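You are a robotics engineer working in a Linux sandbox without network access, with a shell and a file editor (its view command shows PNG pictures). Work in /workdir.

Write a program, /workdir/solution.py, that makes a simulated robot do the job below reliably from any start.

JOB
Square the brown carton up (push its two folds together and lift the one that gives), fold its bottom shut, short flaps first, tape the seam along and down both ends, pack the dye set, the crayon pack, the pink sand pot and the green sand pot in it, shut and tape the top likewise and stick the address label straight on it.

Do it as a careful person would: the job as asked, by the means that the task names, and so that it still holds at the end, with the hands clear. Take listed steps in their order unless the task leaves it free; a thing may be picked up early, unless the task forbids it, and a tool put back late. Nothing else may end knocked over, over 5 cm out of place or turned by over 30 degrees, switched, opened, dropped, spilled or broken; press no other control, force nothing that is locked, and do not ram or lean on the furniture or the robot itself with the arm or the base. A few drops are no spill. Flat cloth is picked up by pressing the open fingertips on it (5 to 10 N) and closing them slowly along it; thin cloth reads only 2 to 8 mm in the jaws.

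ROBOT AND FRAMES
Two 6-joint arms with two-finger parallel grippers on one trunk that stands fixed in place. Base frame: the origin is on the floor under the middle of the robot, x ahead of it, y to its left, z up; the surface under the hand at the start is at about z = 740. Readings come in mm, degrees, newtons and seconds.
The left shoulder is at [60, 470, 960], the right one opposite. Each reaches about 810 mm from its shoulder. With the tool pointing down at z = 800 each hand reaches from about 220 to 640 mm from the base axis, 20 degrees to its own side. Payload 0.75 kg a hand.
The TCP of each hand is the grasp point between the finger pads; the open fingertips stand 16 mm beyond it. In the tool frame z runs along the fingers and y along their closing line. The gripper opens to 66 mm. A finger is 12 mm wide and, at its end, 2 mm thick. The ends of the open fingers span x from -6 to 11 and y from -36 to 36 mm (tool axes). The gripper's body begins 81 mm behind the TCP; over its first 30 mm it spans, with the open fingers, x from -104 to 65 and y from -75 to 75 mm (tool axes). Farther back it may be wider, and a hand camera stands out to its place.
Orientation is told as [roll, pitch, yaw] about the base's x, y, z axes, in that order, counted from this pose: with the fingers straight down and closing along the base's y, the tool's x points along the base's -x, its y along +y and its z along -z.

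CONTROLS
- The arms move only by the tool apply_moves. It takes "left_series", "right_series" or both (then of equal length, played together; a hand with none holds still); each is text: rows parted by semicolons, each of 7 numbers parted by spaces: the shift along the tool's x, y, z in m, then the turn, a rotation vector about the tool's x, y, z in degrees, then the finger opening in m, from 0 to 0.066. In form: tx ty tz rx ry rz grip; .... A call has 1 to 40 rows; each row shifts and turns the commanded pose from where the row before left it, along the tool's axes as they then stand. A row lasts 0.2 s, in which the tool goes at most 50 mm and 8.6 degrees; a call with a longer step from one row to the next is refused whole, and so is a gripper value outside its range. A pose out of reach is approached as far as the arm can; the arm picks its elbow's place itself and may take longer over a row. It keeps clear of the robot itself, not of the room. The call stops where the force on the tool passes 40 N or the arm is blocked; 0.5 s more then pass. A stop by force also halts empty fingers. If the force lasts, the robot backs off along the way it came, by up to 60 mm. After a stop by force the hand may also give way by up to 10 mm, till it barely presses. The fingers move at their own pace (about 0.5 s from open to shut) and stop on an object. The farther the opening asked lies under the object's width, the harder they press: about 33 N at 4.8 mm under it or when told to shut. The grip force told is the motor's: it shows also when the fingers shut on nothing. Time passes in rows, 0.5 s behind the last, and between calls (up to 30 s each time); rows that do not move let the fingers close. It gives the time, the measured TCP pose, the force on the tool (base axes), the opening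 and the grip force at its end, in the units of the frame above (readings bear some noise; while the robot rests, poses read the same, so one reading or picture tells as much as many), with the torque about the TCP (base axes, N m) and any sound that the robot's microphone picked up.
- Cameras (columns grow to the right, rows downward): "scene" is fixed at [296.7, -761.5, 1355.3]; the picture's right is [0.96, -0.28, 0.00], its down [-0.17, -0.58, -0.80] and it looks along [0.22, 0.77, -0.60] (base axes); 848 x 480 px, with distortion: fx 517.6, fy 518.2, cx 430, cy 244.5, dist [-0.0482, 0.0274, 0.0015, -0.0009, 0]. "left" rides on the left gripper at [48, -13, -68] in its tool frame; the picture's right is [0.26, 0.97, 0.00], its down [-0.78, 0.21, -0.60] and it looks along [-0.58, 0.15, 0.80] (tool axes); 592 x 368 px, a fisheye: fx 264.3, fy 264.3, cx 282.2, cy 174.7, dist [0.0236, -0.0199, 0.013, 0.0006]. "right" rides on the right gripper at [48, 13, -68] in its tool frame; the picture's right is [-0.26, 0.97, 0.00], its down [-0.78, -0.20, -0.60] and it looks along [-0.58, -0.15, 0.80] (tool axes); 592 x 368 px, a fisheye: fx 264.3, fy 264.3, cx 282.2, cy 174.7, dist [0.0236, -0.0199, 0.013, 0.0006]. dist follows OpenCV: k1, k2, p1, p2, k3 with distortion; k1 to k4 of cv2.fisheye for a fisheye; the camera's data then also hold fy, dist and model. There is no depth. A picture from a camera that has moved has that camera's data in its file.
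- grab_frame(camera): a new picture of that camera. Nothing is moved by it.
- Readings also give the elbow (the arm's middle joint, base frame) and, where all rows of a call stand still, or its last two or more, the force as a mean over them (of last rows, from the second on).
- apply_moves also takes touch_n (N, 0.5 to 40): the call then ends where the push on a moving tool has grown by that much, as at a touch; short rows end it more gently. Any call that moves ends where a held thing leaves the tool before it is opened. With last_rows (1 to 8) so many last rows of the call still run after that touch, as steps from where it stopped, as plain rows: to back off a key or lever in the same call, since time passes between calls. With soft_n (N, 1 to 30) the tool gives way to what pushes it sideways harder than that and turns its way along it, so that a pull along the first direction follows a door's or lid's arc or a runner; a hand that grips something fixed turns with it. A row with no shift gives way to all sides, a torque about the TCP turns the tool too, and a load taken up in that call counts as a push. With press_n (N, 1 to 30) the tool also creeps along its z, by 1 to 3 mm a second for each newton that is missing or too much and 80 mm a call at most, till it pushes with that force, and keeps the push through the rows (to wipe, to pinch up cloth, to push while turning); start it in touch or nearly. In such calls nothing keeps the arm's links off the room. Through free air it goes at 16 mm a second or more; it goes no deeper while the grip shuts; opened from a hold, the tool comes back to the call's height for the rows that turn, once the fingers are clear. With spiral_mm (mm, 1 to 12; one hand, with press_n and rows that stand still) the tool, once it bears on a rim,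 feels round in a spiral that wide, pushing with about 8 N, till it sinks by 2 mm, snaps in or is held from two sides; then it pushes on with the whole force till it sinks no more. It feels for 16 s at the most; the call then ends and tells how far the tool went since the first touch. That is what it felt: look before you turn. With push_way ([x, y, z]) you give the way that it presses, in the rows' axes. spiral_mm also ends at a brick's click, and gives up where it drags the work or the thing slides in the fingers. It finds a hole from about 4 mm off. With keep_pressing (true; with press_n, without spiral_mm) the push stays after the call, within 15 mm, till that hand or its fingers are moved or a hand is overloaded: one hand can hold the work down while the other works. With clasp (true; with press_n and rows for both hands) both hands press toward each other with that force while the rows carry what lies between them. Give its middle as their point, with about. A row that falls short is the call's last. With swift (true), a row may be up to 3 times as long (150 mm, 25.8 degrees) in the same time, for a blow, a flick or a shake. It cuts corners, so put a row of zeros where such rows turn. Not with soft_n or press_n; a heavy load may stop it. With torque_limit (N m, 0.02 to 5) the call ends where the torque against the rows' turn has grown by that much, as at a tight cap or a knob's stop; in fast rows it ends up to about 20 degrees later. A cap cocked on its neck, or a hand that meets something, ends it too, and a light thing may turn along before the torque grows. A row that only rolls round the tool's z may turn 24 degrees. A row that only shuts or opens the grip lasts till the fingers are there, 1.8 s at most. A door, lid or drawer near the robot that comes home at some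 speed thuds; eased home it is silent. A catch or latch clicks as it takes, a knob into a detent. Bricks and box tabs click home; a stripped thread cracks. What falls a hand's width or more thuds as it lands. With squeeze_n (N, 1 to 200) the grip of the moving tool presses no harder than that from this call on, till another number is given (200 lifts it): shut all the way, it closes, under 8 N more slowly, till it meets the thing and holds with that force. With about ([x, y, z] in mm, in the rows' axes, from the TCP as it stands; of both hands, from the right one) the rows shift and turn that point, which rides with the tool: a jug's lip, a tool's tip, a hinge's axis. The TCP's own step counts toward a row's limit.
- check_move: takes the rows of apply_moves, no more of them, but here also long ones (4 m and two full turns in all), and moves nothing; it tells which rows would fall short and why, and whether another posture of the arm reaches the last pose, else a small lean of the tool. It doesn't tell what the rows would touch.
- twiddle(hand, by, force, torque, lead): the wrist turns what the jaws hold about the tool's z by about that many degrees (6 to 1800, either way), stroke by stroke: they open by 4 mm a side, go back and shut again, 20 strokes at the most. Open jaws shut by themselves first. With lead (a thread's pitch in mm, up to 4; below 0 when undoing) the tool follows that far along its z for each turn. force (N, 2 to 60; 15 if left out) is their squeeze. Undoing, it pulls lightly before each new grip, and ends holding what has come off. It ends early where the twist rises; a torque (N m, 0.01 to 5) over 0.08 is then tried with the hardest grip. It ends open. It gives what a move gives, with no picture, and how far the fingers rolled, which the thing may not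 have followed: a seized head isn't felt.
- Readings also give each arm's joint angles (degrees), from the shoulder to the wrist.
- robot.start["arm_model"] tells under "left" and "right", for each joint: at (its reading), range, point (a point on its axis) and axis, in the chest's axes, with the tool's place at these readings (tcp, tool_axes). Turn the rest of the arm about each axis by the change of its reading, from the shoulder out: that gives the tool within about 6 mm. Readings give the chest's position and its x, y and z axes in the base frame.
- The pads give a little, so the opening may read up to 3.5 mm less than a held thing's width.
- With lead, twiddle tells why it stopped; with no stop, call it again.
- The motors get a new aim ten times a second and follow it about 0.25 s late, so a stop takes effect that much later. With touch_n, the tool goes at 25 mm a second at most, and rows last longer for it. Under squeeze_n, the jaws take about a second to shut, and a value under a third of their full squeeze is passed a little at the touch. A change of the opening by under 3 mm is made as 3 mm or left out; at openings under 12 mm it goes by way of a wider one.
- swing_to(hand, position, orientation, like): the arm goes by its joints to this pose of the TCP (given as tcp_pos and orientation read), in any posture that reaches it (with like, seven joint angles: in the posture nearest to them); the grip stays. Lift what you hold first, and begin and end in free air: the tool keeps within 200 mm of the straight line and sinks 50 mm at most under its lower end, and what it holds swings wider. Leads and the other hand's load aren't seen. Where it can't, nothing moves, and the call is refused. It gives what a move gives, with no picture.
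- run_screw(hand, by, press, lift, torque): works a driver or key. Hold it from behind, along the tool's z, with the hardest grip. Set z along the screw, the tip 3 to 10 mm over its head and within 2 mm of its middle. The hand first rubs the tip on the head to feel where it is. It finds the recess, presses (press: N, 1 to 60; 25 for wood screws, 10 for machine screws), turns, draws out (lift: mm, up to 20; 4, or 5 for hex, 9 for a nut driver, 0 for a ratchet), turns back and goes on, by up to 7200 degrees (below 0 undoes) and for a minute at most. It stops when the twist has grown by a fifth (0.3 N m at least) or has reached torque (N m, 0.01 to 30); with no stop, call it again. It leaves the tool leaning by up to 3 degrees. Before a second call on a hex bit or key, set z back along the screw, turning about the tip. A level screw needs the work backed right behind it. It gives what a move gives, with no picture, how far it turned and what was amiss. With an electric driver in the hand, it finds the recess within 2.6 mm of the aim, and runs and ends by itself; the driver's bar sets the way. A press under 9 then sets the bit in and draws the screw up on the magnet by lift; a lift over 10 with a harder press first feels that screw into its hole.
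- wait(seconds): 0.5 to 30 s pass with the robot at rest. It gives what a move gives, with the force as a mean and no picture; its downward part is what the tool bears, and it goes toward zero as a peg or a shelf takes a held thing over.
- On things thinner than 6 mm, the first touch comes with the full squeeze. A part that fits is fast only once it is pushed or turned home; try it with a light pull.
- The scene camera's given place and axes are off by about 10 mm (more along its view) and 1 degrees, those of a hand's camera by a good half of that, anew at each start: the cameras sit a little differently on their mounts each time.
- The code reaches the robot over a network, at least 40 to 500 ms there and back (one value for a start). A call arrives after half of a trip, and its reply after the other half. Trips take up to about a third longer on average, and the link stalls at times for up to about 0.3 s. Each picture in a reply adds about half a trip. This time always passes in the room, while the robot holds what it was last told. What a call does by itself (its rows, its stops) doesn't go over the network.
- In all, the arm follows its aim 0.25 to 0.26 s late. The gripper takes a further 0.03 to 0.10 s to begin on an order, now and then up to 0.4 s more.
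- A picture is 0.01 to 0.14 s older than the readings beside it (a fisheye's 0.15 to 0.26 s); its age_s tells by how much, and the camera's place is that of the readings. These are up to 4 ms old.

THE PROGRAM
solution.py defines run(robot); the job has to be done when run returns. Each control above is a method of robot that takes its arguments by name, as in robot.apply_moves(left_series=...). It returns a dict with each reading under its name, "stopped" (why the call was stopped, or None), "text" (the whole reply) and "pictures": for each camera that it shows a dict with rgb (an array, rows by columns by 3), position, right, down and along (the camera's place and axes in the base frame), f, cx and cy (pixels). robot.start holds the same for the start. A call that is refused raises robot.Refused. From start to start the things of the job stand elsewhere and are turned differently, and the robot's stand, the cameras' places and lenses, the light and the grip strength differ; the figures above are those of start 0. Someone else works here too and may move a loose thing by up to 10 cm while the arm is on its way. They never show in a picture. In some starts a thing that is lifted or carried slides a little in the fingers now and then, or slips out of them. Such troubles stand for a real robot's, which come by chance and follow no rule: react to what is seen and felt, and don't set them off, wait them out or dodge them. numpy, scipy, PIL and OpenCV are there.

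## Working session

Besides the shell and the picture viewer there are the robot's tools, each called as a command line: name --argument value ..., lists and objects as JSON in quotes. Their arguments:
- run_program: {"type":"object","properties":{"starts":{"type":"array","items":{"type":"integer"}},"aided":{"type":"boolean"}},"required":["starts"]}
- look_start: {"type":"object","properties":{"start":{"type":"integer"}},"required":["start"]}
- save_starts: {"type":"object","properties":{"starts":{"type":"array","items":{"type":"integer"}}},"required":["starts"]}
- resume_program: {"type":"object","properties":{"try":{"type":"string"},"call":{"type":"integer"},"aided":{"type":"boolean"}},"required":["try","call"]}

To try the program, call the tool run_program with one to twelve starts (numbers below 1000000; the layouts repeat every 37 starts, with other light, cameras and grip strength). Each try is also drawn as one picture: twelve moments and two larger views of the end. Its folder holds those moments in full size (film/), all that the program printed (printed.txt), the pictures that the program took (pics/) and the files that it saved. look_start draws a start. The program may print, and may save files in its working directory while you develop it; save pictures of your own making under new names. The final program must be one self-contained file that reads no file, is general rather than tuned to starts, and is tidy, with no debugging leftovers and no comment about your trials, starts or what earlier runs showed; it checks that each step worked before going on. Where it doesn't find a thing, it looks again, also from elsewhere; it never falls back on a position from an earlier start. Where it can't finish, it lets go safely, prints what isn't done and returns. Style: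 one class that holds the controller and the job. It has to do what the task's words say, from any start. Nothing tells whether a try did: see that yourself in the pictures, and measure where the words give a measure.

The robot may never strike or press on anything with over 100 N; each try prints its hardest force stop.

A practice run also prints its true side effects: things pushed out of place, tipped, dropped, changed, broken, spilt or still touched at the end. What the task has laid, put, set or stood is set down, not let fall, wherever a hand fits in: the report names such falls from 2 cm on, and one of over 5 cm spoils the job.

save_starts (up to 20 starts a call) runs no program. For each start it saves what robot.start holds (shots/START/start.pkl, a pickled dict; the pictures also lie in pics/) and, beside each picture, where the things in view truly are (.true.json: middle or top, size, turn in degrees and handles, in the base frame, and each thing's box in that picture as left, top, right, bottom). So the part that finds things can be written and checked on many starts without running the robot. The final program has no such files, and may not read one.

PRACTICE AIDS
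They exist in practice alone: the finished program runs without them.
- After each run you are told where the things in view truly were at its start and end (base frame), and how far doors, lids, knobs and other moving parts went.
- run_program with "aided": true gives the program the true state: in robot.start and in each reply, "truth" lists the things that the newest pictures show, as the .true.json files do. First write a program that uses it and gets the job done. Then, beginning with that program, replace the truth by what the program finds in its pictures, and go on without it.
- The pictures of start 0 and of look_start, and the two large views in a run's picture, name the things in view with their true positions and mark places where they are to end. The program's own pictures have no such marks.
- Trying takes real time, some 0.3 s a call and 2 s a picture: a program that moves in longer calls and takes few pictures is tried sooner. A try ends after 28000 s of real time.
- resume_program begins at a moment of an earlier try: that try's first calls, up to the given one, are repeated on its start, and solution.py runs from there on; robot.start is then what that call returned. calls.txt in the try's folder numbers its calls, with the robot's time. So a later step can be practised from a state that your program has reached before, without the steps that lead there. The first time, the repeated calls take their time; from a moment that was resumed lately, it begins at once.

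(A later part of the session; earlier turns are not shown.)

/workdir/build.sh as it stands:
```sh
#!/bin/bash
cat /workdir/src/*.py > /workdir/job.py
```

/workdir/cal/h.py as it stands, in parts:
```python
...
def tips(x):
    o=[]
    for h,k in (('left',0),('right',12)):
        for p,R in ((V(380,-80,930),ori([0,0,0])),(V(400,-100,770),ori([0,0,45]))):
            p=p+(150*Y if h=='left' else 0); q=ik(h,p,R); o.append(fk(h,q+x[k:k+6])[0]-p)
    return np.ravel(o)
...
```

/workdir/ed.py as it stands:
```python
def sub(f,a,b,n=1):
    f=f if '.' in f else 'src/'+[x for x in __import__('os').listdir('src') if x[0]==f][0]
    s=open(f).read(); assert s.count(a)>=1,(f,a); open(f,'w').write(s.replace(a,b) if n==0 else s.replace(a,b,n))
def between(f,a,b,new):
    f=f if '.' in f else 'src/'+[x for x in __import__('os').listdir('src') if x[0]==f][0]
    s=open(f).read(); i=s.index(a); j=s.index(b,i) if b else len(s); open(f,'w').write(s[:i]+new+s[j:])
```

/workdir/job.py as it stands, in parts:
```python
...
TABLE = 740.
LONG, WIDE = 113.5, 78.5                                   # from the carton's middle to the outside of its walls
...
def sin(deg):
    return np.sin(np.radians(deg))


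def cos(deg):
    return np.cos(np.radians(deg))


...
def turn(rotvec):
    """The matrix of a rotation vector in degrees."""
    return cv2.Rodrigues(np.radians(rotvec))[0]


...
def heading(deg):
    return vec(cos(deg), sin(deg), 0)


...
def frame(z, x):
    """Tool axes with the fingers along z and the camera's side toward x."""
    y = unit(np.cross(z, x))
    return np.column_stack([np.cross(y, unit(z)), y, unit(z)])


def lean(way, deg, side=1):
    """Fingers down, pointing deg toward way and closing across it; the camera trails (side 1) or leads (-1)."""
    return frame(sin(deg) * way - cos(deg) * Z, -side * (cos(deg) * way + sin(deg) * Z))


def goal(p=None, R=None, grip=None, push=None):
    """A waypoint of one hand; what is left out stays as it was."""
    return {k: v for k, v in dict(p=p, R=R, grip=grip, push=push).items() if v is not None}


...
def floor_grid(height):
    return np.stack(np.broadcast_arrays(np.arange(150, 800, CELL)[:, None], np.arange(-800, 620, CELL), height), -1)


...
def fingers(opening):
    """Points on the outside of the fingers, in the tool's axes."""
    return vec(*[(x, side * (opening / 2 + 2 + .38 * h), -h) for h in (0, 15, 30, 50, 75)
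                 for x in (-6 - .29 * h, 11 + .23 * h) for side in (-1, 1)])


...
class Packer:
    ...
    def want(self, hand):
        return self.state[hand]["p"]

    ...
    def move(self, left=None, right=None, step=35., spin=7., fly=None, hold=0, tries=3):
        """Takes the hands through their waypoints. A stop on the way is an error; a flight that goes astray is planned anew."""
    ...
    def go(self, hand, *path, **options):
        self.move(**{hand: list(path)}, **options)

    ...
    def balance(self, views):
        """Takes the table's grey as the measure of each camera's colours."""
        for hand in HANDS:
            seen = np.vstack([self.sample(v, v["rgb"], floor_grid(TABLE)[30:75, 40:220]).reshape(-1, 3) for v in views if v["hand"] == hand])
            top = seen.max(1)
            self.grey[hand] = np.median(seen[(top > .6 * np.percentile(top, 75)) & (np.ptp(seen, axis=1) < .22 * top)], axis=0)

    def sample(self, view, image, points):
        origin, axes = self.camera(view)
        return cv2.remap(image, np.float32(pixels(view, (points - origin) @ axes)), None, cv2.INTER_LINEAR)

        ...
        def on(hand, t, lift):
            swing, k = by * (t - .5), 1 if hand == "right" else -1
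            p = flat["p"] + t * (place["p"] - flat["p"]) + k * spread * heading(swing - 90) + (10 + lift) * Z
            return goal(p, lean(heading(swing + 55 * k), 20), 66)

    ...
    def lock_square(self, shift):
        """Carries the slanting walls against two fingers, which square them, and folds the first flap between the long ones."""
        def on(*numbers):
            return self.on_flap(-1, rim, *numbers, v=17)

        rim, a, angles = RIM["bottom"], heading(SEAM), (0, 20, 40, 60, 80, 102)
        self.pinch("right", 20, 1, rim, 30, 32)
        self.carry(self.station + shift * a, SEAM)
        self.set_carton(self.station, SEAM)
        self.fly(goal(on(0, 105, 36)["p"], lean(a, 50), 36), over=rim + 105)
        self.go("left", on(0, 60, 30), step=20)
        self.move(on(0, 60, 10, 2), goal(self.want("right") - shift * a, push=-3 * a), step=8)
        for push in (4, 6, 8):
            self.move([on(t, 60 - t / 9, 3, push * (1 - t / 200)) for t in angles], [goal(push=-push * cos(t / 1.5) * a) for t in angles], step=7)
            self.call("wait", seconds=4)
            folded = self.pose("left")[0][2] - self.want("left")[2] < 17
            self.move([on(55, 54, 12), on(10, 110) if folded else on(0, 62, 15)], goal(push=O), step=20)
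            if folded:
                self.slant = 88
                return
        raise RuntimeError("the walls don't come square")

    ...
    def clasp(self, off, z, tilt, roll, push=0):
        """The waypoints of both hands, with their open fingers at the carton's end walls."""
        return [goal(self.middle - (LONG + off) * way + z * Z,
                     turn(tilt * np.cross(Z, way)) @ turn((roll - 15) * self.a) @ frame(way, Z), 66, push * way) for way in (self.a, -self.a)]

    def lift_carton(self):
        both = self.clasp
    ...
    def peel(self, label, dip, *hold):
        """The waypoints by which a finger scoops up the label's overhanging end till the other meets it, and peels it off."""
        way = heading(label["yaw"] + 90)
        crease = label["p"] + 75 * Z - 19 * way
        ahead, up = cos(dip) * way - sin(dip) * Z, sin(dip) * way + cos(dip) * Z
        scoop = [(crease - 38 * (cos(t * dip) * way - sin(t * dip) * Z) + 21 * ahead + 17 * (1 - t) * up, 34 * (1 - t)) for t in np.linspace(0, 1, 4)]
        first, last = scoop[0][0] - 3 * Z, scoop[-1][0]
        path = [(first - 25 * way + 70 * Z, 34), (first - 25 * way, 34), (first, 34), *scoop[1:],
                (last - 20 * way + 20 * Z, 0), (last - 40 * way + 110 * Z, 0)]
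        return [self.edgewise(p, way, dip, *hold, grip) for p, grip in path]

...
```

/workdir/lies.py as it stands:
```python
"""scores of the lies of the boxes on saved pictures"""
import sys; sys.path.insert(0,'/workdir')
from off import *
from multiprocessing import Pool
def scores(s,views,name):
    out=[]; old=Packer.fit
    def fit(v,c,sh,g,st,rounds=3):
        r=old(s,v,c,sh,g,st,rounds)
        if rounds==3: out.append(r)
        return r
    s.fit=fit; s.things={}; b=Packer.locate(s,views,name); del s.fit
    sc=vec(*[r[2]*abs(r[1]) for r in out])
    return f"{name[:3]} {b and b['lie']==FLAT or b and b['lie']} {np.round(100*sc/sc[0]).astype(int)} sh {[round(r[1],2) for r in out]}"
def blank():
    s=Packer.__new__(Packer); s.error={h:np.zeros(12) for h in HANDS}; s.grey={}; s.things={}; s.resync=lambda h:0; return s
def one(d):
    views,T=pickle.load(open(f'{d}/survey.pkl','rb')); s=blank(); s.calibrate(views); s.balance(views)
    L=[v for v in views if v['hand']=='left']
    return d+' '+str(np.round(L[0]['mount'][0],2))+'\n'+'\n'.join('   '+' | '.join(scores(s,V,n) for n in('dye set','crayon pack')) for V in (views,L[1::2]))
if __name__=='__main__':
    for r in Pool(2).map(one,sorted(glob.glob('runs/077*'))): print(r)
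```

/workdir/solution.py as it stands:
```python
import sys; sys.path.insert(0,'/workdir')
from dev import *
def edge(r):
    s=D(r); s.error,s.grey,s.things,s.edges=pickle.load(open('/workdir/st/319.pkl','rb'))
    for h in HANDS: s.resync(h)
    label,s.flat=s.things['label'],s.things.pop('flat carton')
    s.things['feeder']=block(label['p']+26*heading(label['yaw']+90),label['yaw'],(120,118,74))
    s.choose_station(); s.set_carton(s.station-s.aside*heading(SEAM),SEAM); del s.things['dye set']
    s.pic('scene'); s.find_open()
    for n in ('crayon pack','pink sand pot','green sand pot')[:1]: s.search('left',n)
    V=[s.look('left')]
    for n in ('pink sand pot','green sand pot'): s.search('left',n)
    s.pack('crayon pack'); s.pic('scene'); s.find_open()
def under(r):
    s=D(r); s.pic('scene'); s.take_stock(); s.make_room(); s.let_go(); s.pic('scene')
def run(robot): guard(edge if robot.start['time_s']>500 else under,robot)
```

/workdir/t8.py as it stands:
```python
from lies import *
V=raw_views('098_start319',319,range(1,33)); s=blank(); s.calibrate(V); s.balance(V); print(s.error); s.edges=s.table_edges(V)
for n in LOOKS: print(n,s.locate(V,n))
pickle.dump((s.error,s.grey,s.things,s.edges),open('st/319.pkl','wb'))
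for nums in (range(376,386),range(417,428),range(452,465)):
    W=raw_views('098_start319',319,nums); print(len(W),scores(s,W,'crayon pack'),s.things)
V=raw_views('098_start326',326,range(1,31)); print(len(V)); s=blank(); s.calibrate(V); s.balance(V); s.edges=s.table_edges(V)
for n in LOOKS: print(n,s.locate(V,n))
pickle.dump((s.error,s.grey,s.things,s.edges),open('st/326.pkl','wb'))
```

```bash
cd /workdir && cat src/h_tape.py; awk 'length>135 {print FILENAME": "FNR": "length}' src/*.py
```

```text
    # ------------------------------------------------------------------ the tape

    def over_gun(self, gun, lift=140, back=75, tilt=5, grip=66):
        along = heading(gun["yaw"])
        return goal(gun["p"] - (42 + back) * along - 17 * np.cross(Z, along) + (8 + lift) * Z, lean(along, tilt), grip)

    def slide_gun(self, gun):
        """Slides the fallen tape gun by its handle to its place, turns it and tips it toward its plate, as far as one grip allows."""
        roll, pitch, _ = gun["lie"]
        yaw = self.gun_home["yaw"] + pitch * roll / 90
        tip, edge = (80, 61) if roll == 180 else (-.6 * roll, -.3 * roll)

        def route(count, aside, u, tilt, side):
            handle = turn(gun["yaw"] * Z) @ lain(vec(u, -17, 0), *gun["lie"])
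            handle[2], R = max(handle[2] - 21, 8), lean(heading(gun["yaw"]), tilt, side)
            place = self.gun_home["p"] + aside * np.sign(tip) * heading(yaw + 90)
            path = [goal(gun["p"] + handle + lift * Z, R, 60) for lift in (80, 0)]
            for shift, swing in ((.2, 0), (.4, 0), (.6, .05), (.8, .2), (1, .4), (1, .6), (1, .8), (1, 1)):
                T = turn(swing * wrap(yaw - gun["yaw"]) * Z)
                path.append(goal(gun["p"] + shift * (place - gun["p"]) + T @ handle + 4 * Z, T @ R, 0))
            pivot, upright = place - edge * heading(yaw + 90), path[-1]
            for T in [turn(t * tip * heading(yaw)) for t in (.3, .6, 1) if tip]:
                path.append(goal(pivot + T @ (upright["p"] - pivot), T @ upright["R"], 0))
            last = path[:count][-1]
            return path[:count] + [goal(last["p"] - 60 * last["R"][:, 2] + 10 * Z, last["R"], 66)]

        def worth(how):
            path, (_, aside, u, tilt, _) = route(*how), how
            ease = self.ease("right", obstacles, *path)
            return ease + 12 * len(path) * (ease > -8) - abs(tilt - 10) / 10 - (aside + u) / 10

        obstacles = self.others() + [self.outline(0, 950, 8)]
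        how = max(product((4, 6, 7, 8, 10, 13), (70, 140), (-118, -72), (28, 10, -8, -25, -40), (1, -1)), key=worth)
        self.check(worth(how) > -20, "the hand doesn't get at the fallen tape gun")
        above, down, *path, away = route(*how)
        self.fly(right=above, over=max(above["p"][2], 1000))
        self.go("right", down, step=18)
        self.ease_off("right")
        self.go("right", goal(grip=0), hold=1)
        self.check(self.holds("right"), "the fallen tape gun isn't in the fingers")
        self.go("right", *path, step=12, spin=4, hold=1)
        self.go("right", goal(grip=66), hold=3)
        self.go("right", away, step=15)

    def recover_gun(self):
        """Unless the tape gun is known to lie handily on its plate, searches for it and lays it so."""
        for _ in range(9):
            gun = self.things.get("tape gun") or self.search("right", "tape gun")
            home = self.gun_home or gun
            if gun["lie"] == FLAT and size(gun["p"] - home["p"]) < 150 and abs(wrap(gun["yaw"] - home["yaw"])) < 42:
                return
            del self.things["tape gun"]
            if not self.attempt(lambda: self.slide_gun(gun)):
                self.let_go()
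        raise RuntimeError("the tape gun can't be picked up again")

    def find_gun(self):
        for _ in range(5):
            self.recover_gun()
            if self.hover("right", "tape gun", self.over_gun, 900):
                return self.things["tape gun"]
        raise RuntimeError("the tape gun doesn't keep its place")

    def take_gun(self):
        """Takes the tape gun by its handle and lifts it a little, so that the butt comes to rest against the hand."""
        gun = self.find_gun()
        self.gun_home, above = self.gun_home or gun, self.over_gun(gun, 70, 0, 28, 46)
        del self.things["tape gun"]
        self.fly(right=above, bend=1 if self.solve("right", above["p"], above["R"], bend=-1) is None else -1)
        self.go("right", self.over_gun(gun, 0, 0, 28, 46), step=18)
        self.ease_off("right")
        self.go("right", goal(grip=0), hold=1)
        self.check_gun()
        self.lever["right"] = GUN_AXES @ ROLLER
        self.go("right", goal(self.want("right") + 30 * Z, push=3 * Z), goal(self.want("right") + 65 * Z, lean(heading(gun["yaw"]), 37)), step=12)
        self.check_gun()

    def check_gun(self):
        self.check(18 < self.opening("right") < 24.5, "the tape gun doesn't sit in the fingers")

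    def sight_gun(self):
        """Measures with the left hand's camera where the roller sits in the right hand's grip."""
        self.check_gun()
        p, R = self.pose("right")
        roller, share, _ = self.fit([self.look("left")], "tape", lambda *roller: [
            p + (part + roller) @ (R @ GUN_AXES).T for part in TAPE], ROLLER, (0, 2, 2))
        self.check(share > .3 and all(abs(roller - ROLLER) < (1, 16, 32)), "the tape gun has slid in the fingers")
        self.lever["right"] = GUN_AXES @ roller

    def put_gun(self):
        """Carries the tape gun back the way it came and lays it where it belongs, drawing it backward in case it droops."""
        G = turn(self.gun_home["yaw"] * Z)
        R, back = G @ GUN_AXES.T, -G[:, 0]
        p = self.gun_home["p"] + G @ vec(-42, -17, 11)
        if "right" in self.unsure:
            self.take_aim("right")
        while self.trail:
            self.fly(right=self.trail.pop(), bend=-1, step=25, spin=5)
            self.check(self.holds("right"), "the tape gun has slipped out")
        self.fly(right=goal(p + 70 * Z - 20 * back, R, push=3 * Z), bend=0, step=25, spin=5)
        self.go("right", goal(p + 40 * Z - 8 * back), step=15)
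        self.set_down("right", p)
        self.check(self.holds("right"), "the tape gun has slipped out")
        self.things["tape gun"] = self.gun_home

    def leave_gun(self):
        """Puts the tape gun down if the hand still has it, and takes the hand up."""
        for _ in range(2):
            if self.holds("right") and self.attempt(self.put_gun):
                break
        self.go("right", goal(grip=46, push=O), hold=1)
        self.lever["right"], self.trail = O, []
        self.fly(right=self.raised("right", self.state["right"], 900), bend=0)

    def restore_gun(self):
        """Sees to it that the tape gun lies as it lay."""
        for _ in range(4):
            gun = self.find_gun()
            if size(gun["p"] - self.gun_home["p"]) < 25 and abs(wrap(gun["yaw"] - self.gun_home["yaw"])) < 15:
                return
            self.persist(self.take_gun, 3)
            self.leave_gun()
        raise RuntimeError("the tape gun isn't back in its place")

    def gun_at(self, u, z, pitch, push=O, v=0):
        """A waypoint with the roller's axis level over the seam's line and the gun pitched down from a."""
        along, side = cos(pitch) * self.a - sin(pitch) * Z, np.cross(self.a, Z)
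        skew = np.degrees((GUN_AXES.T @ self.lever["right"] - ROLLER)[2] / ROLLER[0])
        R = np.column_stack([along, np.cross(side, along), side]) @ turn(np.clip(skew, -4, 7) * Y) @ GUN_AXES.T
        return goal(self.spot(u, v, z) - R @ self.lever["right"], R, push=push + 2 * Z)

    def dab(self, u, z, pitch, way):
        """Presses the roller on harder and harder till the tape is heard to take. Gives how far in it was aimed."""
        self.heard = ""
        for depth in range(0, 28, 3):
            self.go("right", self.gun_at(u + depth * way @ self.a, z + depth * way[2], pitch, min(depth, 4) * way), step=4)
            if "rip" in self.heard:
                break
        self.check("rip" in self.heard, "the tape doesn't take")
        return depth

    def top_pitch(self, u, rim):
        """The gun's pitch on the top: clear of the left hand, but with the wrist well bent."""
        for pitch in range(104 if u > 50 else 116, 90, -2):
            q = self.solve("right", *map(self.gun_at(u, rim + 12, pitch).get, "pR"), bend=1)
            if q is not None and q[4] > 24 and -110 < q[3] < 0:
                break
        return pitch

    def tape_half(self, rim):
        """Tapes the right end wall and the seam from there past its middle, while the left hand holds the carton."""
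        at, pitch = self.gun_at, self.top_pitch(99, rim)
        flat = turn((self.yaw + 180) * Z) @ GUN_AXES.T
        for pose in (goal(self.spot(200, 15, TABLE + 100) - flat @ self.lever["right"], flat, push=3 * Z), at(195, rim + 52, 153)):
            self.fly(right=pose, bend=-1, step=25, spin=5, hold=2)
            self.trail.append(pose)
            self.check_gun()
        self.sight_gun()
        self.move(goal(push=3 * self.a - 16 * Z), [at(170, rim - 26, 158), at(141, rim - 30, 158)], step=14)
        self.check_gun()
        self.check(self.lack("right") < 16, "the tape gun doesn't get beside the end wall")
        self.settle("right")
        self.dab(131, rim - 30, 158, -self.a)
        self.move(goal(push=-16 * Z), [at(150, rim - 25, 158), at(152, rim + 30, 150)], step=12)
        self.fly(right=at(130, rim + 42, pitch), spin=5)
        self.check_gun()
        self.go("right", at(99, rim + 36, pitch), at(99, rim + 22, pitch), step=8)
        self.settle("right")
        height = rim + 14 - self.dab(99, rim + 14, pitch, -Z)
        for u in (68, 40, 12, -18):
            self.heard, pitch = "", self.top_pitch(u, rim)
            self.go("right", at(u, height, pitch, -4 * Z, 3), step=6)
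            for _ in range(3):
                if "rip" not in self.heard:
                    height -= 2
                    self.go("right", *[at(u + back, height, pitch, -4 * Z, 3) for back in (35, 0)], step=6)
            self.check("rip" in self.heard, "the tape doesn't run")
        self.heard = ""
        self.go("right", at(-16, rim + 45, pitch), step=10)
        self.fly(right=at(-6, rim + 52, 154), bend=-1, spin=5)
        self.fly(right=at(205, rim + 70, 154), bend=-1, spin=5, hold=2)
        self.check("snap" in self.heard, "the tape isn't cut")

    def spin_carton(self, rim):
        """Turns the carton clockwise (or a little back) and onto its station, in strokes with opposite corners between the open fingers."""
        def both(yaw, side, off, z, push=0, shift=O):
            out = heading(yaw + side * 45)
            corner = LONG * heading(yaw) + side * WIDE * heading(yaw + 90) + (off - 25) * out
            tips = {k: self.middle + shift + k * corner + z * Z for k in (-1, 1)}
            return [goal(p, turn(np.interp(p[0], (232, 265), (0, 18)) * out) @ lean(-k * out, 13), 66, -push * k * out) for k, p in tips.items()]

        path = []
        while not path or self.yaw > SEAM + 2:
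            top, side = max((wrap(self.yaw + 35 * k + 120, 180) - 120, k) for k in (-1, 1))
            first, shift = top - 35 * side, self.station - self.middle
            last = first - min(self.yaw - SEAM, top + 141)
            if not path:
                self.fly(*both(first, side, 25, rim + 35), over=rim + 35)
            path = [both(yaw - 35 * side, side, 30, rim + 35) for yaw in (-100, -70, -45) if path and yaw < top]
            path += [both(first, side, 20, rim + 25), both(first, side, 18, rim - 28), both(first, side, 0, rim - 28, 4)]
            self.move(*zip(*path), step=14, spin=4)
            self.check(max(self.pose(h)[0][2] for h in HANDS) < rim - 12, "the carton's corners aren't between the fingers")
            path = [both(first + t * (last - first), side, 0, rim - 28, 4, min(2 * t, 1) * shift) for t in np.arange(1, 7) / 6]
            path += [both(last, side, 18, rim - 28, 0, shift), both(last, side, 22, rim + 30, 0, shift)]
            try:
                self.move(*zip(*path), step=14, spin=4)
            finally:
                self.set_carton(self.station, self.yaw + bearing(self.want("right") - self.want("left")) - top)

    def lay_strip(self, side):
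        """Sets the carton right on its station, holds it shut and tapes its right half."""
        rim = RIM[side]
        self.find_carton(side, 15)
        for leeway in (1, 1.2, 1.5):
            if abs(self.yaw - SEAM - 3) > 6 * leeway or size(self.middle - self.station - 4 * X) > 16 * leeway:
                self.spin_carton(rim)
                self.find_carton(side, 15)
        self.check(abs(self.yaw - SEAM) < 15, "the carton doesn't turn")
        self.hold_shut(rim)
        self.take_gun()
        self.tape_half(rim)
        self.leave_gun()
        self.go("left", goal(self.want("left") + 60 * Z, push=O), step=15)

    def tape(self, side):
        """Tapes the seam and both ends in two overlapping strips; for the second, the carton's other end counts as its right one."""
        for about in (0, 180):
            self.set_carton(self.middle, self.yaw + about)
            self.persist(lambda: self.lay_strip(side), 8, self.recover_gun)
            self.recover_gun()
src/b_geom.py: 177: 136
src/d_arm.py: 134: 137
src/f_find.py: 7: 141
src/f_find.py: 53: 138
src/g_carton.py: 151: 146
src/h_tape.py: 76: 146
src/h_tape.py: 186: 140
src/h_tape.py: 191: 145
src/i_pack.py: 7: 142
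src/i_pack.py: 132: 137
src/i_pack.py: 140: 140
src/i_pack.py: 161: 139
src/i_pack.py: 228: 150
src/i_pack.py: 250: 138
src/j_job.py: 52: 136
```

```bash
cd /workdir && export OMP_NUM_THREADS=1 && python3 - <<'EOF'
from ed import *
sub('f','''            seen = np.vstack([self.sample(v, v["rgb"], floor_grid(TABLE)[30:75, 40:220]).reshape(-1, 3) for v in views if v["hand"] == hand])
''','''            seen = np.reshape([self.sample(v, v["rgb"], floor_grid(TABLE)[30:75, 40:220]) for v in views if v["hand"] == hand], (-1, 3))
''')
sub('g','''            self.move([on(t, 60 - t / 9, 3, push * (1 - t / 200)) for t in angles], [goal(push=-push * cos(t / 1.5) * a) for t in angles], step=7)
''','''            self.move([on(t, 60 - t / 9, 3, push * (1 - t / 200)) for t in angles],
                      [goal(push=-push * cos(t / 1.5) * a) for t in angles], step=7)
''')
sub('h','''        self.go("right", goal(self.want("right") + 30 * Z, push=3 * Z), goal(self.want("right") + 65 * Z, lean(heading(gun["yaw"]), 37)), step=12)
''','''        self.go("right", goal(self.want("right") + 30 * Z, push=3 * Z),
                goal(self.want("right") + 65 * Z, lean(heading(gun["yaw"]), 37)), step=12)
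''')
sub('h','''        """Turns the carton clockwise (or a little back) and onto its station, in strokes with opposite corners between the open fingers."""''',
'''        """Turns the carton clockwise (or a little back) and onto its station, in strokes with opposite corners between the fingers."""''')
sub('h','''            return [goal(p, turn(np.interp(p[0], (232, 265), (0, 18)) * out) @ lean(-k * out, 13), 66, -push * k * out) for k, p in tips.items()]
''','''            return [goal(p, turn(np.interp(p[0], (232, 265), (0, 18)) * out) @ lean(-k * out, 13), 66, -push * k * out)
                    for k, p in tips.items()]
''')
sub('i','''        return [goal(self.middle - (LONG + off) * way + z * Z,
                     turn(tilt * np.cross(Z, way)) @ turn((roll - 15) * self.a) @ frame(way, Z), 66, push * way) for way in (self.a, -self.a)]
''','''        return [goal(self.middle - (LONG + off) * way + z * Z,
                     turn(tilt * np.cross(Z, way)) @ turn((roll - 15) * self.a) @ frame(way, Z), 66, push * way)
                for way in (self.a, -self.a)]
''')
sub('i','''        scoop = [(crease - 38 * (cos(t * dip) * way - sin(t * dip) * Z) + 21 * ahead + 17 * (1 - t) * up, 34 * (1 - t)) for t in np.linspace(0, 1, 4)]
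''','''        scoop = [(crease - 38 * (cos(t * dip) * way - sin(t * dip) * Z) + 21 * ahead + 17 * (1 - t) * up, 34 * (1 - t))
                 for t in np.linspace(0, 1, 4)]
''')
EOF
bash build.sh; awk 'length>140' job.py | wc -l; python3 -m pyflakes job.py 2>&1 | head; time DRY=1 JIT=1 python3 plan.py 9 32 35 36 23 2>&1 | cut -c1-420; python3 t8.py | sed -n 9,11p | cut -c1-60
```

```text
0
python3.13: No module named pyflakes
32 PLACE [ 395.  -179.   -94.5] -> [ 420. -140.  -90.] STATION [380. -10.   0.] 30 -30 parks 4 38s GUN LOW 10@tape_half; GUN LOW 15@put_gun; GUN LOW 20@put_gun; GUN LOW 20@tape_half; GUN LOW 5@dab; GUN LOW 5@tape_half; HN 0@sweep
35 PLACE [ 388.5 -209.   -74. ] -> [ 420. -140.  -83.] STATION [380. -10.   0.] 30 -30 parks 4 38s GUN LOW 10@tape_half; GUN LOW 15@put_gun; GUN LOW 20@put_gun; GUN LOW 20@tape_half; GUN LOW 5@dab; GUN LOW 5@tape_half; HN 0@sweep
36 PLACE [ 402. -199.  -89.] -> [ 420. -140.  -83.] STATION [370. -10.   0.] 20 -20 parks 5 39s GUN LOW 10@tape_half; GUN LOW 15@put_gun; GUN LOW 20@put_gun; GUN LOW 20@tape_half; GUN LOW 5@dab; GUN LOW 5@tape_half; HN 0@sweep
23 PLACE [ 410.  -203.5  -89. ] -> [ 420. -140.  -83.] STATION [370. -10.   0.] 20 -20 parks 4 37s GUN LOW 10@tape_half; GUN LOW 15@put_gun; GUN LOW 20@put_gun; GUN LOW 20@tape_half; GUN LOW 5@dab; GUN LOW 5@tape_half; HN 0@sweep; left LIMIT@stick_label
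4 cra on edge [100 809 222] sh [np.float32(0.27), np.float32
4 cra on edge [ 100 1368  300] sh [np.float32(0.19), np.floa
5 cra on edge [ 100 1134  290] sh [np.float32(0.21), np.floa
real	1m17.730s
user	2m30.731s
sys	0m0.201s
```

```bash
cd /workdir && cp job.py solution.py && rm -rf src_102 && cp -r src src_102
```

```text
(no output)
```

run_program --starts '[328,331,332,333,334,335,338,342,345,356,361,363]'

```text
start 328: the program ran to its end; ended at 1406 s after 568 calls; force stops 0; side effects: none; picture: runs/102_start328/film.png
truly, at the start (base frame, mm): brown carton middle [403.0, -98.0, 742.0], turned -95.0 degrees; dye set middle [444.0, 84.0, 756.0], turned 164.0 degrees; brown carton inside top [362.0, -95.0, 818.0], turned -95.0 degrees; crayon pack middle [489.0, 225.0, 751.0], turned -165.0 degrees; sand pot middle [289.0, 230.0, 759.0], turned 154.0 degrees; sand pot middle [335.0, 84.0, 759.0], turned -12.0 degrees; address label middle [619.0, 85.0, 815.0], turned -79.0 degrees; brown carton left bottom flap middle [324.0, -56.0, 748.0], turned to 0.0 degrees (shut 90.0, open 0.0); brown carton front bottom flap middle [317.0, -91.0, 742.0], turned to 0.0 degrees (shut 90.0, open 0.0); brown carton left wall middle [406.0, -63.0, 748.0], turned to 2.0 degrees (shut 90.0, open 0.0); brown carton back bottom flap middle [305.0, -240.0, 751.0], turned to 0.0 degrees (shut 90.0, open 0.0); brown carton back wall middle [391.0, -248.0, 751.0], turned to 178.0 degrees (shut 90.0, open 0.0); brown carton left top flap middle [489.0, -71.0, 748.0], turned to 0.0 degrees (shut 90.0, open 0.0); brown carton front top flap middle [490.0, -106.0, 742.0], turned to 0.0 degrees (shut 90.0, open 0.0); brown carton right bottom flap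 middle [306.0, -276.0, 744.0], turned to -0.0 degrees (shut 90.0, open 0.0); brown carton right wall middle [388.0, -283.0, 744.0], turned to 2.0 degrees (shut 90.0, open 0.0)
truly, at the end (base frame, mm): brown carton middle [457.0, 4.0, 790.0], turned -81.0 degrees; address label middle [348.0, -26.0, 840.0], turned -171.0 degrees; brown carton right top flap middle [392.0, -84.0, 832.0], turned to 93.8 degrees (shut 90.0, open 0.0); brown carton right wall middle [399.0, -122.0, 790.0], turned to 87.5 degrees (shut 90.0, open 0.0); brown carton left wall middle [364.0, 99.0, 790.0], turned to 87.5 degrees (shut 90.0, open 0.0); brown carton left top flap middle [372.0, 62.0, 834.0], turned to 90.0 degrees (shut 90.0, open 0.0); red tape gun middle [441.0, -548.0, 769.0], turned 9.0 degrees; brown carton back top flap middle [344.0, -20.0, 838.0], turned to 90.3 degrees (shut 90.0, open 0.0); brown carton right bottom flap middle [392.0, -84.0, 745.0], turned to 89.7 degrees (shut 90.0, open 0.0); brown carton front top flap middle [420.0, -2.0, 838.0], turned to 90.3 degrees (shut 90.0, open 0.0); brown carton back wall middle [307.0, -26.0, 790.0], turned to 92.5 degrees (shut 90.0, open 0.0); label feeder middle [644.0, 90.0, 777.0], turned -79.0 degrees; brown carton back bottom flap middle [344.0, -20.0, 742.0], turned to 90.0 degrees (shut 90.0, open 0.0); leaflet middle [801.0, -242.0, 873.0], turned -104.0 degrees
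truly, parts that move: brown carton left bottom flap turns from 90 (shut) to 0 (open) degrees: 0 at the start, 0 to 153.5 on the way, 89.7 at the end; brown carton front bottom flap turns from 90 (shut) to 0 (open) degrees: 0 at the start, -1.5 to 90.4 on the way, 90 at the end; brown carton left wall turns from 90 (shut) to 0 (open) degrees: 2 at the start, 2 to 104.2 on the way, 87.5 at the end; brown carton back bottom flap turns from 90 (shut) to 0 (open) degrees: 0 at the start, -7.8 to 90.5 on the way, 90 at the end; brown carton back wall turns from 90 (shut) to 0 (open) degrees: 178 at the start, 75.8 to 178 on the way, 92.5 at the end; brown carton left top flap turns from 90 (shut) to 0 (open) degrees: 0 at the start, -1.7 to 147.5 on the way, 90 at the end; brown carton front top flap turns from 90 (shut) to 0 (open) degrees: 0 at the start, -0.3 to 90.4 on the way, 90.3 at the end; brown carton right bottom flap turns from 90 (shut) to 0 (open) degrees: -0 at the start, -0 to 155.1 on the way, 89.7 at the end
The carton is packed, taped and labelled.

start 331: the program ran to its end; ended at 1290 s after 593 calls; force stops 0; side effects: none; picture: runs/102_start331/film.png
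truly, at the start (base frame, mm): brown carton middle [370.0, -135.0, 742.0], turned -74.0 degrees; dye set middle [298.0, 66.0, 756.0], turned 145.0 degrees; brown carton inside top [330.0, -147.0, 818.0], turned -74.0 degrees; crayon pack middle [411.0, 64.0, 751.0], turned -79.0 degrees; sand pot middle [260.0, 221.0, 759.0], turned 124.0 degrees; sand pot middle [352.0, 166.0, 759.0], turned 0.0 degrees; address label middle [531.0, 205.0, 815.0], turned -63.0 degrees; brown carton left bottom flap middle [281.0, -124.0, 748.0], turned to 0.0 degrees (shut 90.0, open 0.0); brown carton front bottom flap middle [287.0, -159.0, 742.0], turned to 0.0 degrees (shut 90.0, open 0.0); label feeder middle [554.0, 217.0, 777.0], turned -63.0 degrees; brown carton left wall middle [361.0, -101.0, 748.0], turned to 2.0 degrees (shut 90.0, open 0.0); brown carton left top flap middle [440.0, -79.0, 748.0], turned to 0.0 degrees (shut 90.0, open 0.0); brown carton back bottom flap middle [328.0, -303.0, 751.0], turned to 0.0 degrees (shut 90.0, open 0.0); brown carton front top flap middle [453.0, -112.0, 742.0], turned to 0.0 degrees (shut 90.0, open 0.0); brown carton back wall middle [411.0, -280.0, 751.0], turned to 178.0 degrees (shut 90.0, open 0.0); brown carton right bottom flap middle [341.0, -336.0, 744.0], turned to -0.0 degrees (shut 90.0, open 0.0)
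truly, at the end (base frame, mm): brown carton middle [453.0, 6.0, 790.0], turned -76.0 degrees; address label middle [346.0, -14.0, 840.0], turned -166.0 degrees; label feeder middle [554.0, 217.0, 777.0], turned -63.0 degrees; brown carton right top flap middle [395.0, -87.0, 832.0], turned to 93.8 degrees (shut 90.0, open 0.0); brown carton right wall middle [406.0, -124.0, 790.0], turned to 87.4 degrees (shut 90.0, open 0.0); red tape gun middle [444.0, -551.0, 769.0], turned 9.0 degrees; brown carton left wall middle [353.0, 93.0, 790.0], turned to 87.4 degrees (shut 90.0, open 0.0); brown carton left top flap middle [364.0, 57.0, 832.0], turned to 93.9 degrees (shut 90.0, open 0.0); brown carton back top flap middle [343.0, -28.0, 838.0], turned to 90.4 degrees (shut 90.0, open 0.0); brown carton front top flap middle [416.0, -3.0, 838.0], turned to 90.4 degrees (shut 90.0, open 0.0); brown carton back wall middle [306.0, -37.0, 790.0], turned to 92.6 degrees (shut 90.0, open 0.0)
truly, parts that move: brown carton left bottom flap turns from 90 (shut) to 0 (open) degrees: 0 at the start, 0 to 157.1 on the way, 89.7 at the end; brown carton front bottom flap turns from 90 (shut) to 0 (open) degrees: 0 at the start, -1.5 to 90.5 on the way, 90 at the end; brown carton left wall turns from 90 (shut) to 0 (open) degrees: 2 at the start, 2 to 101.8 on the way, 87.4 at the end; brown carton left top flap turns from 90 (shut) to 0 (open) degrees: 0 at the start, -1.7 to 155.8 on the way, 93.9 at the end; brown carton back bottom flap turns from 90 (shut) to 0 (open) degrees: 0 at the start, -10.4 to 90.4 on the way, 90 at the end; brown carton front top flap turns from 90 (shut) to 0 (open) degrees: 0 at the start, 0 to 90.4 on the way, 90.4 at the end; brown carton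 back wall turns from 90 (shut) to 0 (open) degrees: 178 at the start, 78.2 to 178 on the way, 92.6 at the end; brown carton right bottom flap turns from 90 (shut) to 0 (open) degrees: -0 at the start, -0.1 to 154.9 on the way, 89.7 at the end
The carton is packed, taped and labelled.

start 332: the program ran to its end; ended at 1227 s after 596 calls; force stops 0; side effects: none; picture: runs/102_start332/film.png
truly, at the start (base frame, mm): brown carton middle [410.0, -125.0, 742.0], turned -90.0 degrees; dye set middle [272.0, 110.0, 756.0], turned -68.0 degrees; brown carton inside top [368.0, -125.0, 818.0], turned -90.0 degrees; crayon pack middle [443.0, 75.0, 751.0], turned -71.0 degrees; sand pot middle [310.0, 287.0, 759.0], turned 109.0 degrees; sand pot middle [546.0, 22.0, 759.0], turned -73.0 degrees; address label middle [555.0, 140.0, 815.0], turned -90.0 degrees; brown carton left bottom flap middle [328.0, -90.0, 748.0], turned to 0.0 degrees (shut 90.0, open 0.0); brown carton front bottom flap middle [324.0, -125.0, 742.0], turned to 0.0 degrees (shut 90.0, open 0.0); brown carton left wall middle [410.0, -90.0, 748.0], turned to 2.0 degrees (shut 90.0, open 0.0); brown carton back bottom flap middle [324.0, -275.0, 751.0], turned to 0.0 degrees (shut 90.0, open 0.0); brown carton left top flap middle [492.0, -90.0, 748.0], turned to 0.0 degrees (shut 90.0, open 0.0); brown carton back wall middle [410.0, -275.0, 751.0], turned to 178.0 degrees (shut 90.0, open 0.0); brown carton front top flap middle [496.0, -125.0, 742.0], turned to 0.0 degrees (shut 90.0, open 0.0); brown carton right bottom flap middle [328.0, -310.0, 744.0], turned to -0.0 degrees (shut 90.0, open 0.0); brown carton right wall middle [410.0, -310.0, 744.0], turned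 to 2.0 degrees (shut 90.0, open 0.0)
truly, at the end (base frame, mm): brown carton middle [454.0, 2.0, 790.0], turned -83.0 degrees; address label middle [346.0, -14.0, 840.0], turned -173.0 degrees; brown carton right wall middle [392.0, -122.0, 790.0], turned to 87.4 degrees (shut 90.0, open 0.0); brown carton right top flap middle [386.0, -84.0, 832.0], turned to 93.7 degrees (shut 90.0, open 0.0); brown carton left top flap middle [371.0, 62.0, 834.0], turned to 90.4 degrees (shut 90.0, open 0.0); brown carton left wall middle [365.0, 100.0, 790.0], turned to 87.4 degrees (shut 90.0, open 0.0); red tape gun middle [440.0, -546.0, 769.0], turned 11.0 degrees; label feeder middle [581.0, 140.0, 777.0], turned -90.0 degrees; brown carton back top flap middle [340.0, -19.0, 838.0], turned to 90.4 degrees (shut 90.0, open 0.0); brown carton front top flap middle [416.0, -3.0, 838.0], turned to 90.3 degrees (shut 90.0, open 0.0); brown carton back wall middle [303.0, -24.0, 790.0], turned to 92.6 degrees (shut 90.0, open 0.0)
truly, parts that move: brown carton left bottom flap turns from 90 (shut) to 0 (open) degrees: 0 at the start, 0 to 154.9 on the way, 89.7 at the end; brown carton front bottom flap turns from 90 (shut) to 0 (open) degrees: 0 at the start, -1.5 to 90.4 on the way, 90 at the end; brown carton left wall turns from 90 (shut) to 0 (open) degrees: 2 at the start, 2 to 103.5 on the way, 87.4 at the end; brown carton back bottom flap turns from 90 (shut) to 0 (open) degrees: 0 at the start, -8.9 to 90.5 on the way, 90 at the end; brown carton left top flap turns from 90 (shut) to 0 (open) degrees: 0 at the start, -1.8 to 147.4 on the way, 90.4 at the end; brown carton back wall turns from 90 (shut) to 0 (open) degrees: 178 at the start, 76.5 to 178 on the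 way, 92.6 at the end; brown carton front top flap turns from 90 (shut) to 0 (open) degrees: 0 at the start, -0.3 to 90.4 on the way, 90.3 at the end; brown carton right bottom flap turns from 90 (shut) to 0 (open) degrees: -0 at the start, -0 to 155.2 on the way, 89.7 at the end
The carton is packed, taped and labelled.

start 333: the program ran to its end; ended at 1998 s after 847 calls; force stops 0; side effects: none; picture: runs/102_start333/film.png
truly, at the start (base frame, mm): brown carton middle [464.0, -141.0, 742.0], turned -104.0 degrees; dye set middle [428.0, 112.0, 756.0], turned 67.0 degrees; brown carton inside top [423.0, -131.0, 818.0], turned -104.0 degrees; crayon pack middle [457.0, 285.0, 751.0], turned -161.0 degrees; sand pot middle [350.0, 237.0, 759.0], turned 131.0 degrees; sand pot middle [535.0, 89.0, 759.0], turned -62.0 degrees; address label middle [578.0, 244.0, 815.0], turned -103.0 degrees; brown carton left bottom flap middle [392.0, -87.0, 748.0], turned to 0.0 degrees (shut 90.0, open 0.0); brown carton front bottom flap middle [380.0, -121.0, 742.0], turned to 0.0 degrees (shut 90.0, open 0.0); brown carton left wall middle [472.0, -107.0, 748.0], turned to 2.0 degrees (shut 90.0, open 0.0); brown carton back bottom flap middle [344.0, -266.0, 751.0], turned to 0.0 degrees (shut 90.0, open 0.0); label feeder middle [603.0, 237.0, 777.0], turned -103.0 degrees; brown carton right bottom flap middle [340.0, -301.0, 744.0], turned to -0.0 degrees (shut 90.0, open 0.0); brown carton back wall middle [428.0, -287.0, 751.0], turned to 178.0 degrees (shut 90.0, open 0.0); brown carton left top flap middle [552.0, -127.0, 748.0], turned to 0.0 degrees (shut 90.0, open 0.0); brown carton right wall middle [420.0, -321.0, 744.0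], turned to 2.0 degrees (shut 90.0, open 0.0)
truly, at the end (base frame, mm): brown carton middle [454.0, 5.0, 790.0], turned -80.0 degrees; address label middle [345.0, -23.0, 840.0], turned -171.0 degrees; brown carton right top flap middle [389.0, -84.0, 831.0], turned to 94.0 degrees (shut 90.0, open 0.0); brown carton right wall middle [397.0, -121.0, 790.0], turned to 87.4 degrees (shut 90.0, open 0.0); brown carton left top flap middle [368.0, 62.0, 834.0], turned to 90.5 degrees (shut 90.0, open 0.0); brown carton left wall middle [360.0, 100.0, 790.0], turned to 87.4 degrees (shut 90.0, open 0.0); label feeder middle [603.0, 238.0, 777.0], turned -103.0 degrees; red tape gun middle [494.0, -546.0, 769.0], turned 10.0 degrees; brown carton back top flap middle [341.0, -20.0, 838.0], turned to 90.4 degrees (shut 90.0, open 0.0); brown carton right bottom flap middle [389.0, -84.0, 745.0], turned to 89.7 degrees (shut 90.0, open 0.0); brown carton front top flap middle [416.0, -1.0, 838.0], turned to 90.3 degrees (shut 90.0, open 0.0); brown carton back wall middle [304.0, -27.0, 790.0], turned to 92.6 degrees (shut 90.0, open 0.0)
truly, parts that move: brown carton left bottom flap turns from 90 (shut) to 0 (open) degrees: 0 at the start, 0 to 148.5 on the way, 89.7 at the end; brown carton front bottom flap turns from 90 (shut) to 0 (open) degrees: 0 at the start, -1.5 to 90.4 on the way, 90 at the end; brown carton left wall turns from 90 (shut) to 0 (open) degrees: 2 at the start, 2 to 103.7 on the way, 87.4 at the end; brown carton back bottom flap turns from 90 (shut) to 0 (open) degrees: 0 at the start, -12.5 to 90.4 on the way, 90 at the end; brown carton right bottom flap turns from 90 (shut) to 0 (open) degrees: -0 at the start, -0 to 155.4 on the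 way, 89.7 at the end; brown carton back wall turns from 90 (shut) to 0 (open) degrees: 178 at the start, 76.3 to 178 on the way, 92.6 at the end; brown carton left top flap turns from 90 (shut) to 0 (open) degrees: 0 at the start, -1.7 to 147.5 on the way, 90.5 at the end; brown carton right wall turns from 90 (shut) to 0 (open) degrees: 2 at the start, 2 to 103.7 on the way, 87.4 at the end
That didn't work: stopped in row 7 (left hand): the held thing left the tool; the commanded pose is now the measured one
That didn't work: the green sand pot sits badly in the fingers
That didn't work: stopped in row 5 (left hand): the held thing left the tool; the commanded pose is now the measured one
That didn't work: the green sand pot sits badly in the fingers
That didn't work: the green sand pot sits badly in the fingers
That didn't work: the green sand pot sits badly in the fingers
That didn't work: the green sand pot sits badly in the fingers
That didn't work: the green sand pot sits badly in the fingers
That didn't work: the green sand pot sits badly in the fingers
That didn't work: the green sand pot sits badly in the fingers
That didn't work: the green sand pot sits badly in the fingers
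That didn't work: stopped in row 8 (right hand): the held thing left the tool; the commanded pose is now the measured one
The carton is packed, taped and labelled.

start 334: the program ran to its end; ended at 1238 s after 580 calls; force stops 0; side effects: none; picture: runs/102_start334/film.png
truly, at the start (base frame, mm): brown carton middle [412.0, -152.0, 742.0], turned -95.0 degrees; dye set middle [480.0, 259.0, 756.0], turned 137.0 degrees; brown carton inside top [370.0, -149.0, 818.0], turned -95.0 degrees; crayon pack middle [339.0, 110.0, 751.0], turned -112.0 degrees; sand pot middle [483.0, 127.0, 759.0], turned 9.0 degrees; sand pot middle [347.0, 278.0, 759.0], turned 121.0 degrees; address label middle [601.0, 114.0, 815.0], turned -89.0 degrees; brown carton left bottom flap middle [333.0, -111.0, 748.0], turned to 0.0 degrees (shut 90.0, open 0.0); brown carton front bottom flap middle [326.0, -145.0, 742.0], turned to 0.0 degrees (shut 90.0, open 0.0); brown carton left wall middle [415.0, -117.0, 748.0], turned to 2.0 degrees (shut 90.0, open 0.0); brown carton left top flap middle [497.0, -124.0, 748.0], turned to 0.0 degrees (shut 90.0, open 0.0); brown carton front top flap middle [498.0, -159.0, 742.0], turned to 0.0 degrees (shut 90.0, open 0.0); brown carton back bottom flap middle [314.0, -295.0, 751.0], turned to 0.0 degrees (shut 90.0, open 0.0); brown carton back wall middle [400.0, -302.0, 751.0], turned to 178.0 degrees (shut 90.0, open 0.0); label feeder middle [627.0, 115.0, 777.0], turned -89.0 degrees; brown carton back top flap middle [486.0, -309.0, 751.0], turned to 0.0 degrees (shut 90.0, open 0.0)
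truly, at the end (base frame, mm): brown carton middle [447.0, -2.0, 790.0], turned -80.0 degrees; address label middle [342.0, -24.0, 840.0], turned -171.0 degrees; brown carton right top flap middle [383.0, -91.0, 832.0], turned to 93.5 degrees (shut 90.0, open 0.0); brown carton right wall middle [391.0, -128.0, 790.0], turned to 87.5 degrees (shut 90.0, open 0.0); red tape gun middle [445.0, -544.0, 769.0], turned 11.0 degrees; brown carton left wall middle [352.0, 92.0, 790.0], turned to 87.5 degrees (shut 90.0, open 0.0); brown carton left top flap middle [360.0, 54.0, 834.0], turned to 90.3 degrees (shut 90.0, open 0.0); brown carton back top flap middle [334.0, -28.0, 838.0], turned to 90.4 degrees (shut 90.0, open 0.0); brown carton right bottom flap middle [383.0, -91.0, 745.0], turned to 89.7 degrees (shut 90.0, open 0.0); brown carton front top flap middle [409.0, -8.0, 838.0], turned to 90.3 degrees (shut 90.0, open 0.0); brown carton back wall middle [296.0, -35.0, 790.0], turned to 92.5 degrees (shut 90.0, open 0.0); label feeder middle [627.0, 115.0, 777.0], turned -89.0 degrees; leaflet middle [760.0, -188.0, 873.0], turned -81.0 degrees
truly, parts that move: brown carton left bottom flap turns from 90 (shut) to 0 (open) degrees: 0 at the start, 0 to 157.1 on the way, 89.7 at the end; brown carton front bottom flap turns from 90 (shut) to 0 (open) degrees: 0 at the start, -1.5 to 90.5 on the way, 90 at the end; brown carton left wall turns from 90 (shut) to 0 (open) degrees: 2 at the start, 2 to 102.7 on the way, 87.5 at the end; brown carton left top flap turns from 90 (shut) to 0 (open) degrees: 0 at the start, -1.4 to 147.4 on the way, 90.3 at the end; brown carton front top flap turns from 90 (shut) to 0 (open) degrees: 0 at the start, 0 to 90.4 on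 the way, 90.3 at the end; brown carton back bottom flap turns from 90 (shut) to 0 (open) degrees: 0 at the start, -9.4 to 90.5 on the way, 90 at the end; brown carton back wall turns from 90 (shut) to 0 (open) degrees: 178 at the start, 77.3 to 178 on the way, 92.5 at the end; brown carton back top flap turns from 90 (shut) to 0 (open) degrees: 0 at the start, -1.1 to 90.4 on the way, 90.4 at the end
The carton is packed, taped and labelled.

start 335: the program ran to its end; ended at 1650 s after 696 calls; force stops 0; side effects: none; picture: runs/102_start335/film.png
truly, at the start (base frame, mm): dye set middle [570.0, -16.0, 756.0], turned 3.0 degrees; brown carton inside top [415.0, -183.0, 818.0], turned -110.0 degrees; crayon pack middle [441.0, 72.0, 751.0], turned 169.0 degrees; sand pot middle [358.0, 229.0, 759.0], turned -61.0 degrees; sand pot middle [319.0, 110.0, 759.0], turned -34.0 degrees; address label middle [555.0, 90.0, 815.0], turned -90.0 degrees; brown carton left bottom flap middle [389.0, -136.0, 748.0], turned to 0.0 degrees (shut 90.0, open 0.0); brown carton front bottom flap middle [374.0, -168.0, 742.0], turned to 0.0 degrees (shut 90.0, open 0.0); brown carton left wall middle [467.0, -164.0, 748.0], turned to 2.0 degrees (shut 90.0, open 0.0); brown carton back bottom flap middle [324.0, -309.0, 751.0], turned to 0.0 degrees (shut 90.0, open 0.0); brown carton back wall middle [405.0, -338.0, 751.0], turned to 178.0 degrees (shut 90.0, open 0.0); brown carton left top flap middle [545.0, -191.0, 748.0], turned to 0.0 degrees (shut 90.0, open 0.0); brown carton front top flap middle [536.0, -226.0, 742.0], turned to 0.0 degrees (shut 90.0, open 0.0); brown carton right bottom flap middle [315.0, -344.0, 744.0], turned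 to -0.0 degrees (shut 90.0, open 0.0); brown carton right wall middle [393.0, -371.0, 744.0], turned to 2.0 degrees (shut 90.0, open 0.0); brown carton back top flap middle [486.0, -367.0, 751.0], turned to 0.0 degrees (shut 90.0, open 0.0)
truly, at the end (base frame, mm): brown carton middle [427.0, -10.0, 790.0], turned -79.0 degrees; address label middle [320.0, -30.0, 840.0], turned -168.0 degrees; brown carton right top flap middle [366.0, -101.0, 832.0], turned to 93.6 degrees (shut 90.0, open 0.0); brown carton right wall middle [375.0, -138.0, 790.0], turned to 87.5 degrees (shut 90.0, open 0.0); brown carton left wall middle [330.0, 81.0, 790.0], turned to 87.5 degrees (shut 90.0, open 0.0); brown carton left top flap middle [339.0, 44.0, 834.0], turned to 90.0 degrees (shut 90.0, open 0.0); brown carton back top flap middle [315.0, -39.0, 838.0], turned to 90.3 degrees (shut 90.0, open 0.0); brown carton front top flap middle [390.0, -17.0, 838.0], turned to 90.3 degrees (shut 90.0, open 0.0); red tape gun middle [446.0, -598.0, 769.0], turned 12.0 degrees; brown carton back wall middle [278.0, -47.0, 790.0], turned to 92.5 degrees (shut 90.0, open 0.0); label feeder middle [581.0, 90.0, 777.0], turned -90.0 degrees
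truly, parts that move: brown carton left bottom flap turns from 90 (shut) to 0 (open) degrees: 0 at the start, 0 to 156.8 on the way, 89.7 at the end; brown carton front bottom flap turns from 90 (shut) to 0 (open) degrees: 0 at the start, -1.5 to 90.5 on the way, 90 at the end; brown carton left wall turns from 90 (shut) to 0 (open) degrees: 2 at the start, 2 to 102 on the way, 87.5 at the end; brown carton back bottom flap turns from 90 (shut) to 0 (open) degrees: 0 at the start, -12.3 to 90.4 on the way, 90 at the end; brown carton back wall turns from 90 (shut) to 0 (open) degrees: 178 at the start, 78 to 178 on the way, 92.5 at the end; brown carton left top flap turns from 90 (shut) to 0 (open) degrees: 0 at the start, -1.6 to 147.5 on the way, 90 at the end; brown carton front top flap turns from 90 (shut) to 0 (open) degrees: 0 at the start, -0.3 to 90.4 on the way, 90.3 at the end; brown carton right bottom flap turns from 90 (shut) to 0 (open) degrees: -0 at the start, -0.1 to 154.4 on the way, 89.7 at the end
That didn't work: the dye set isn't in the fingers
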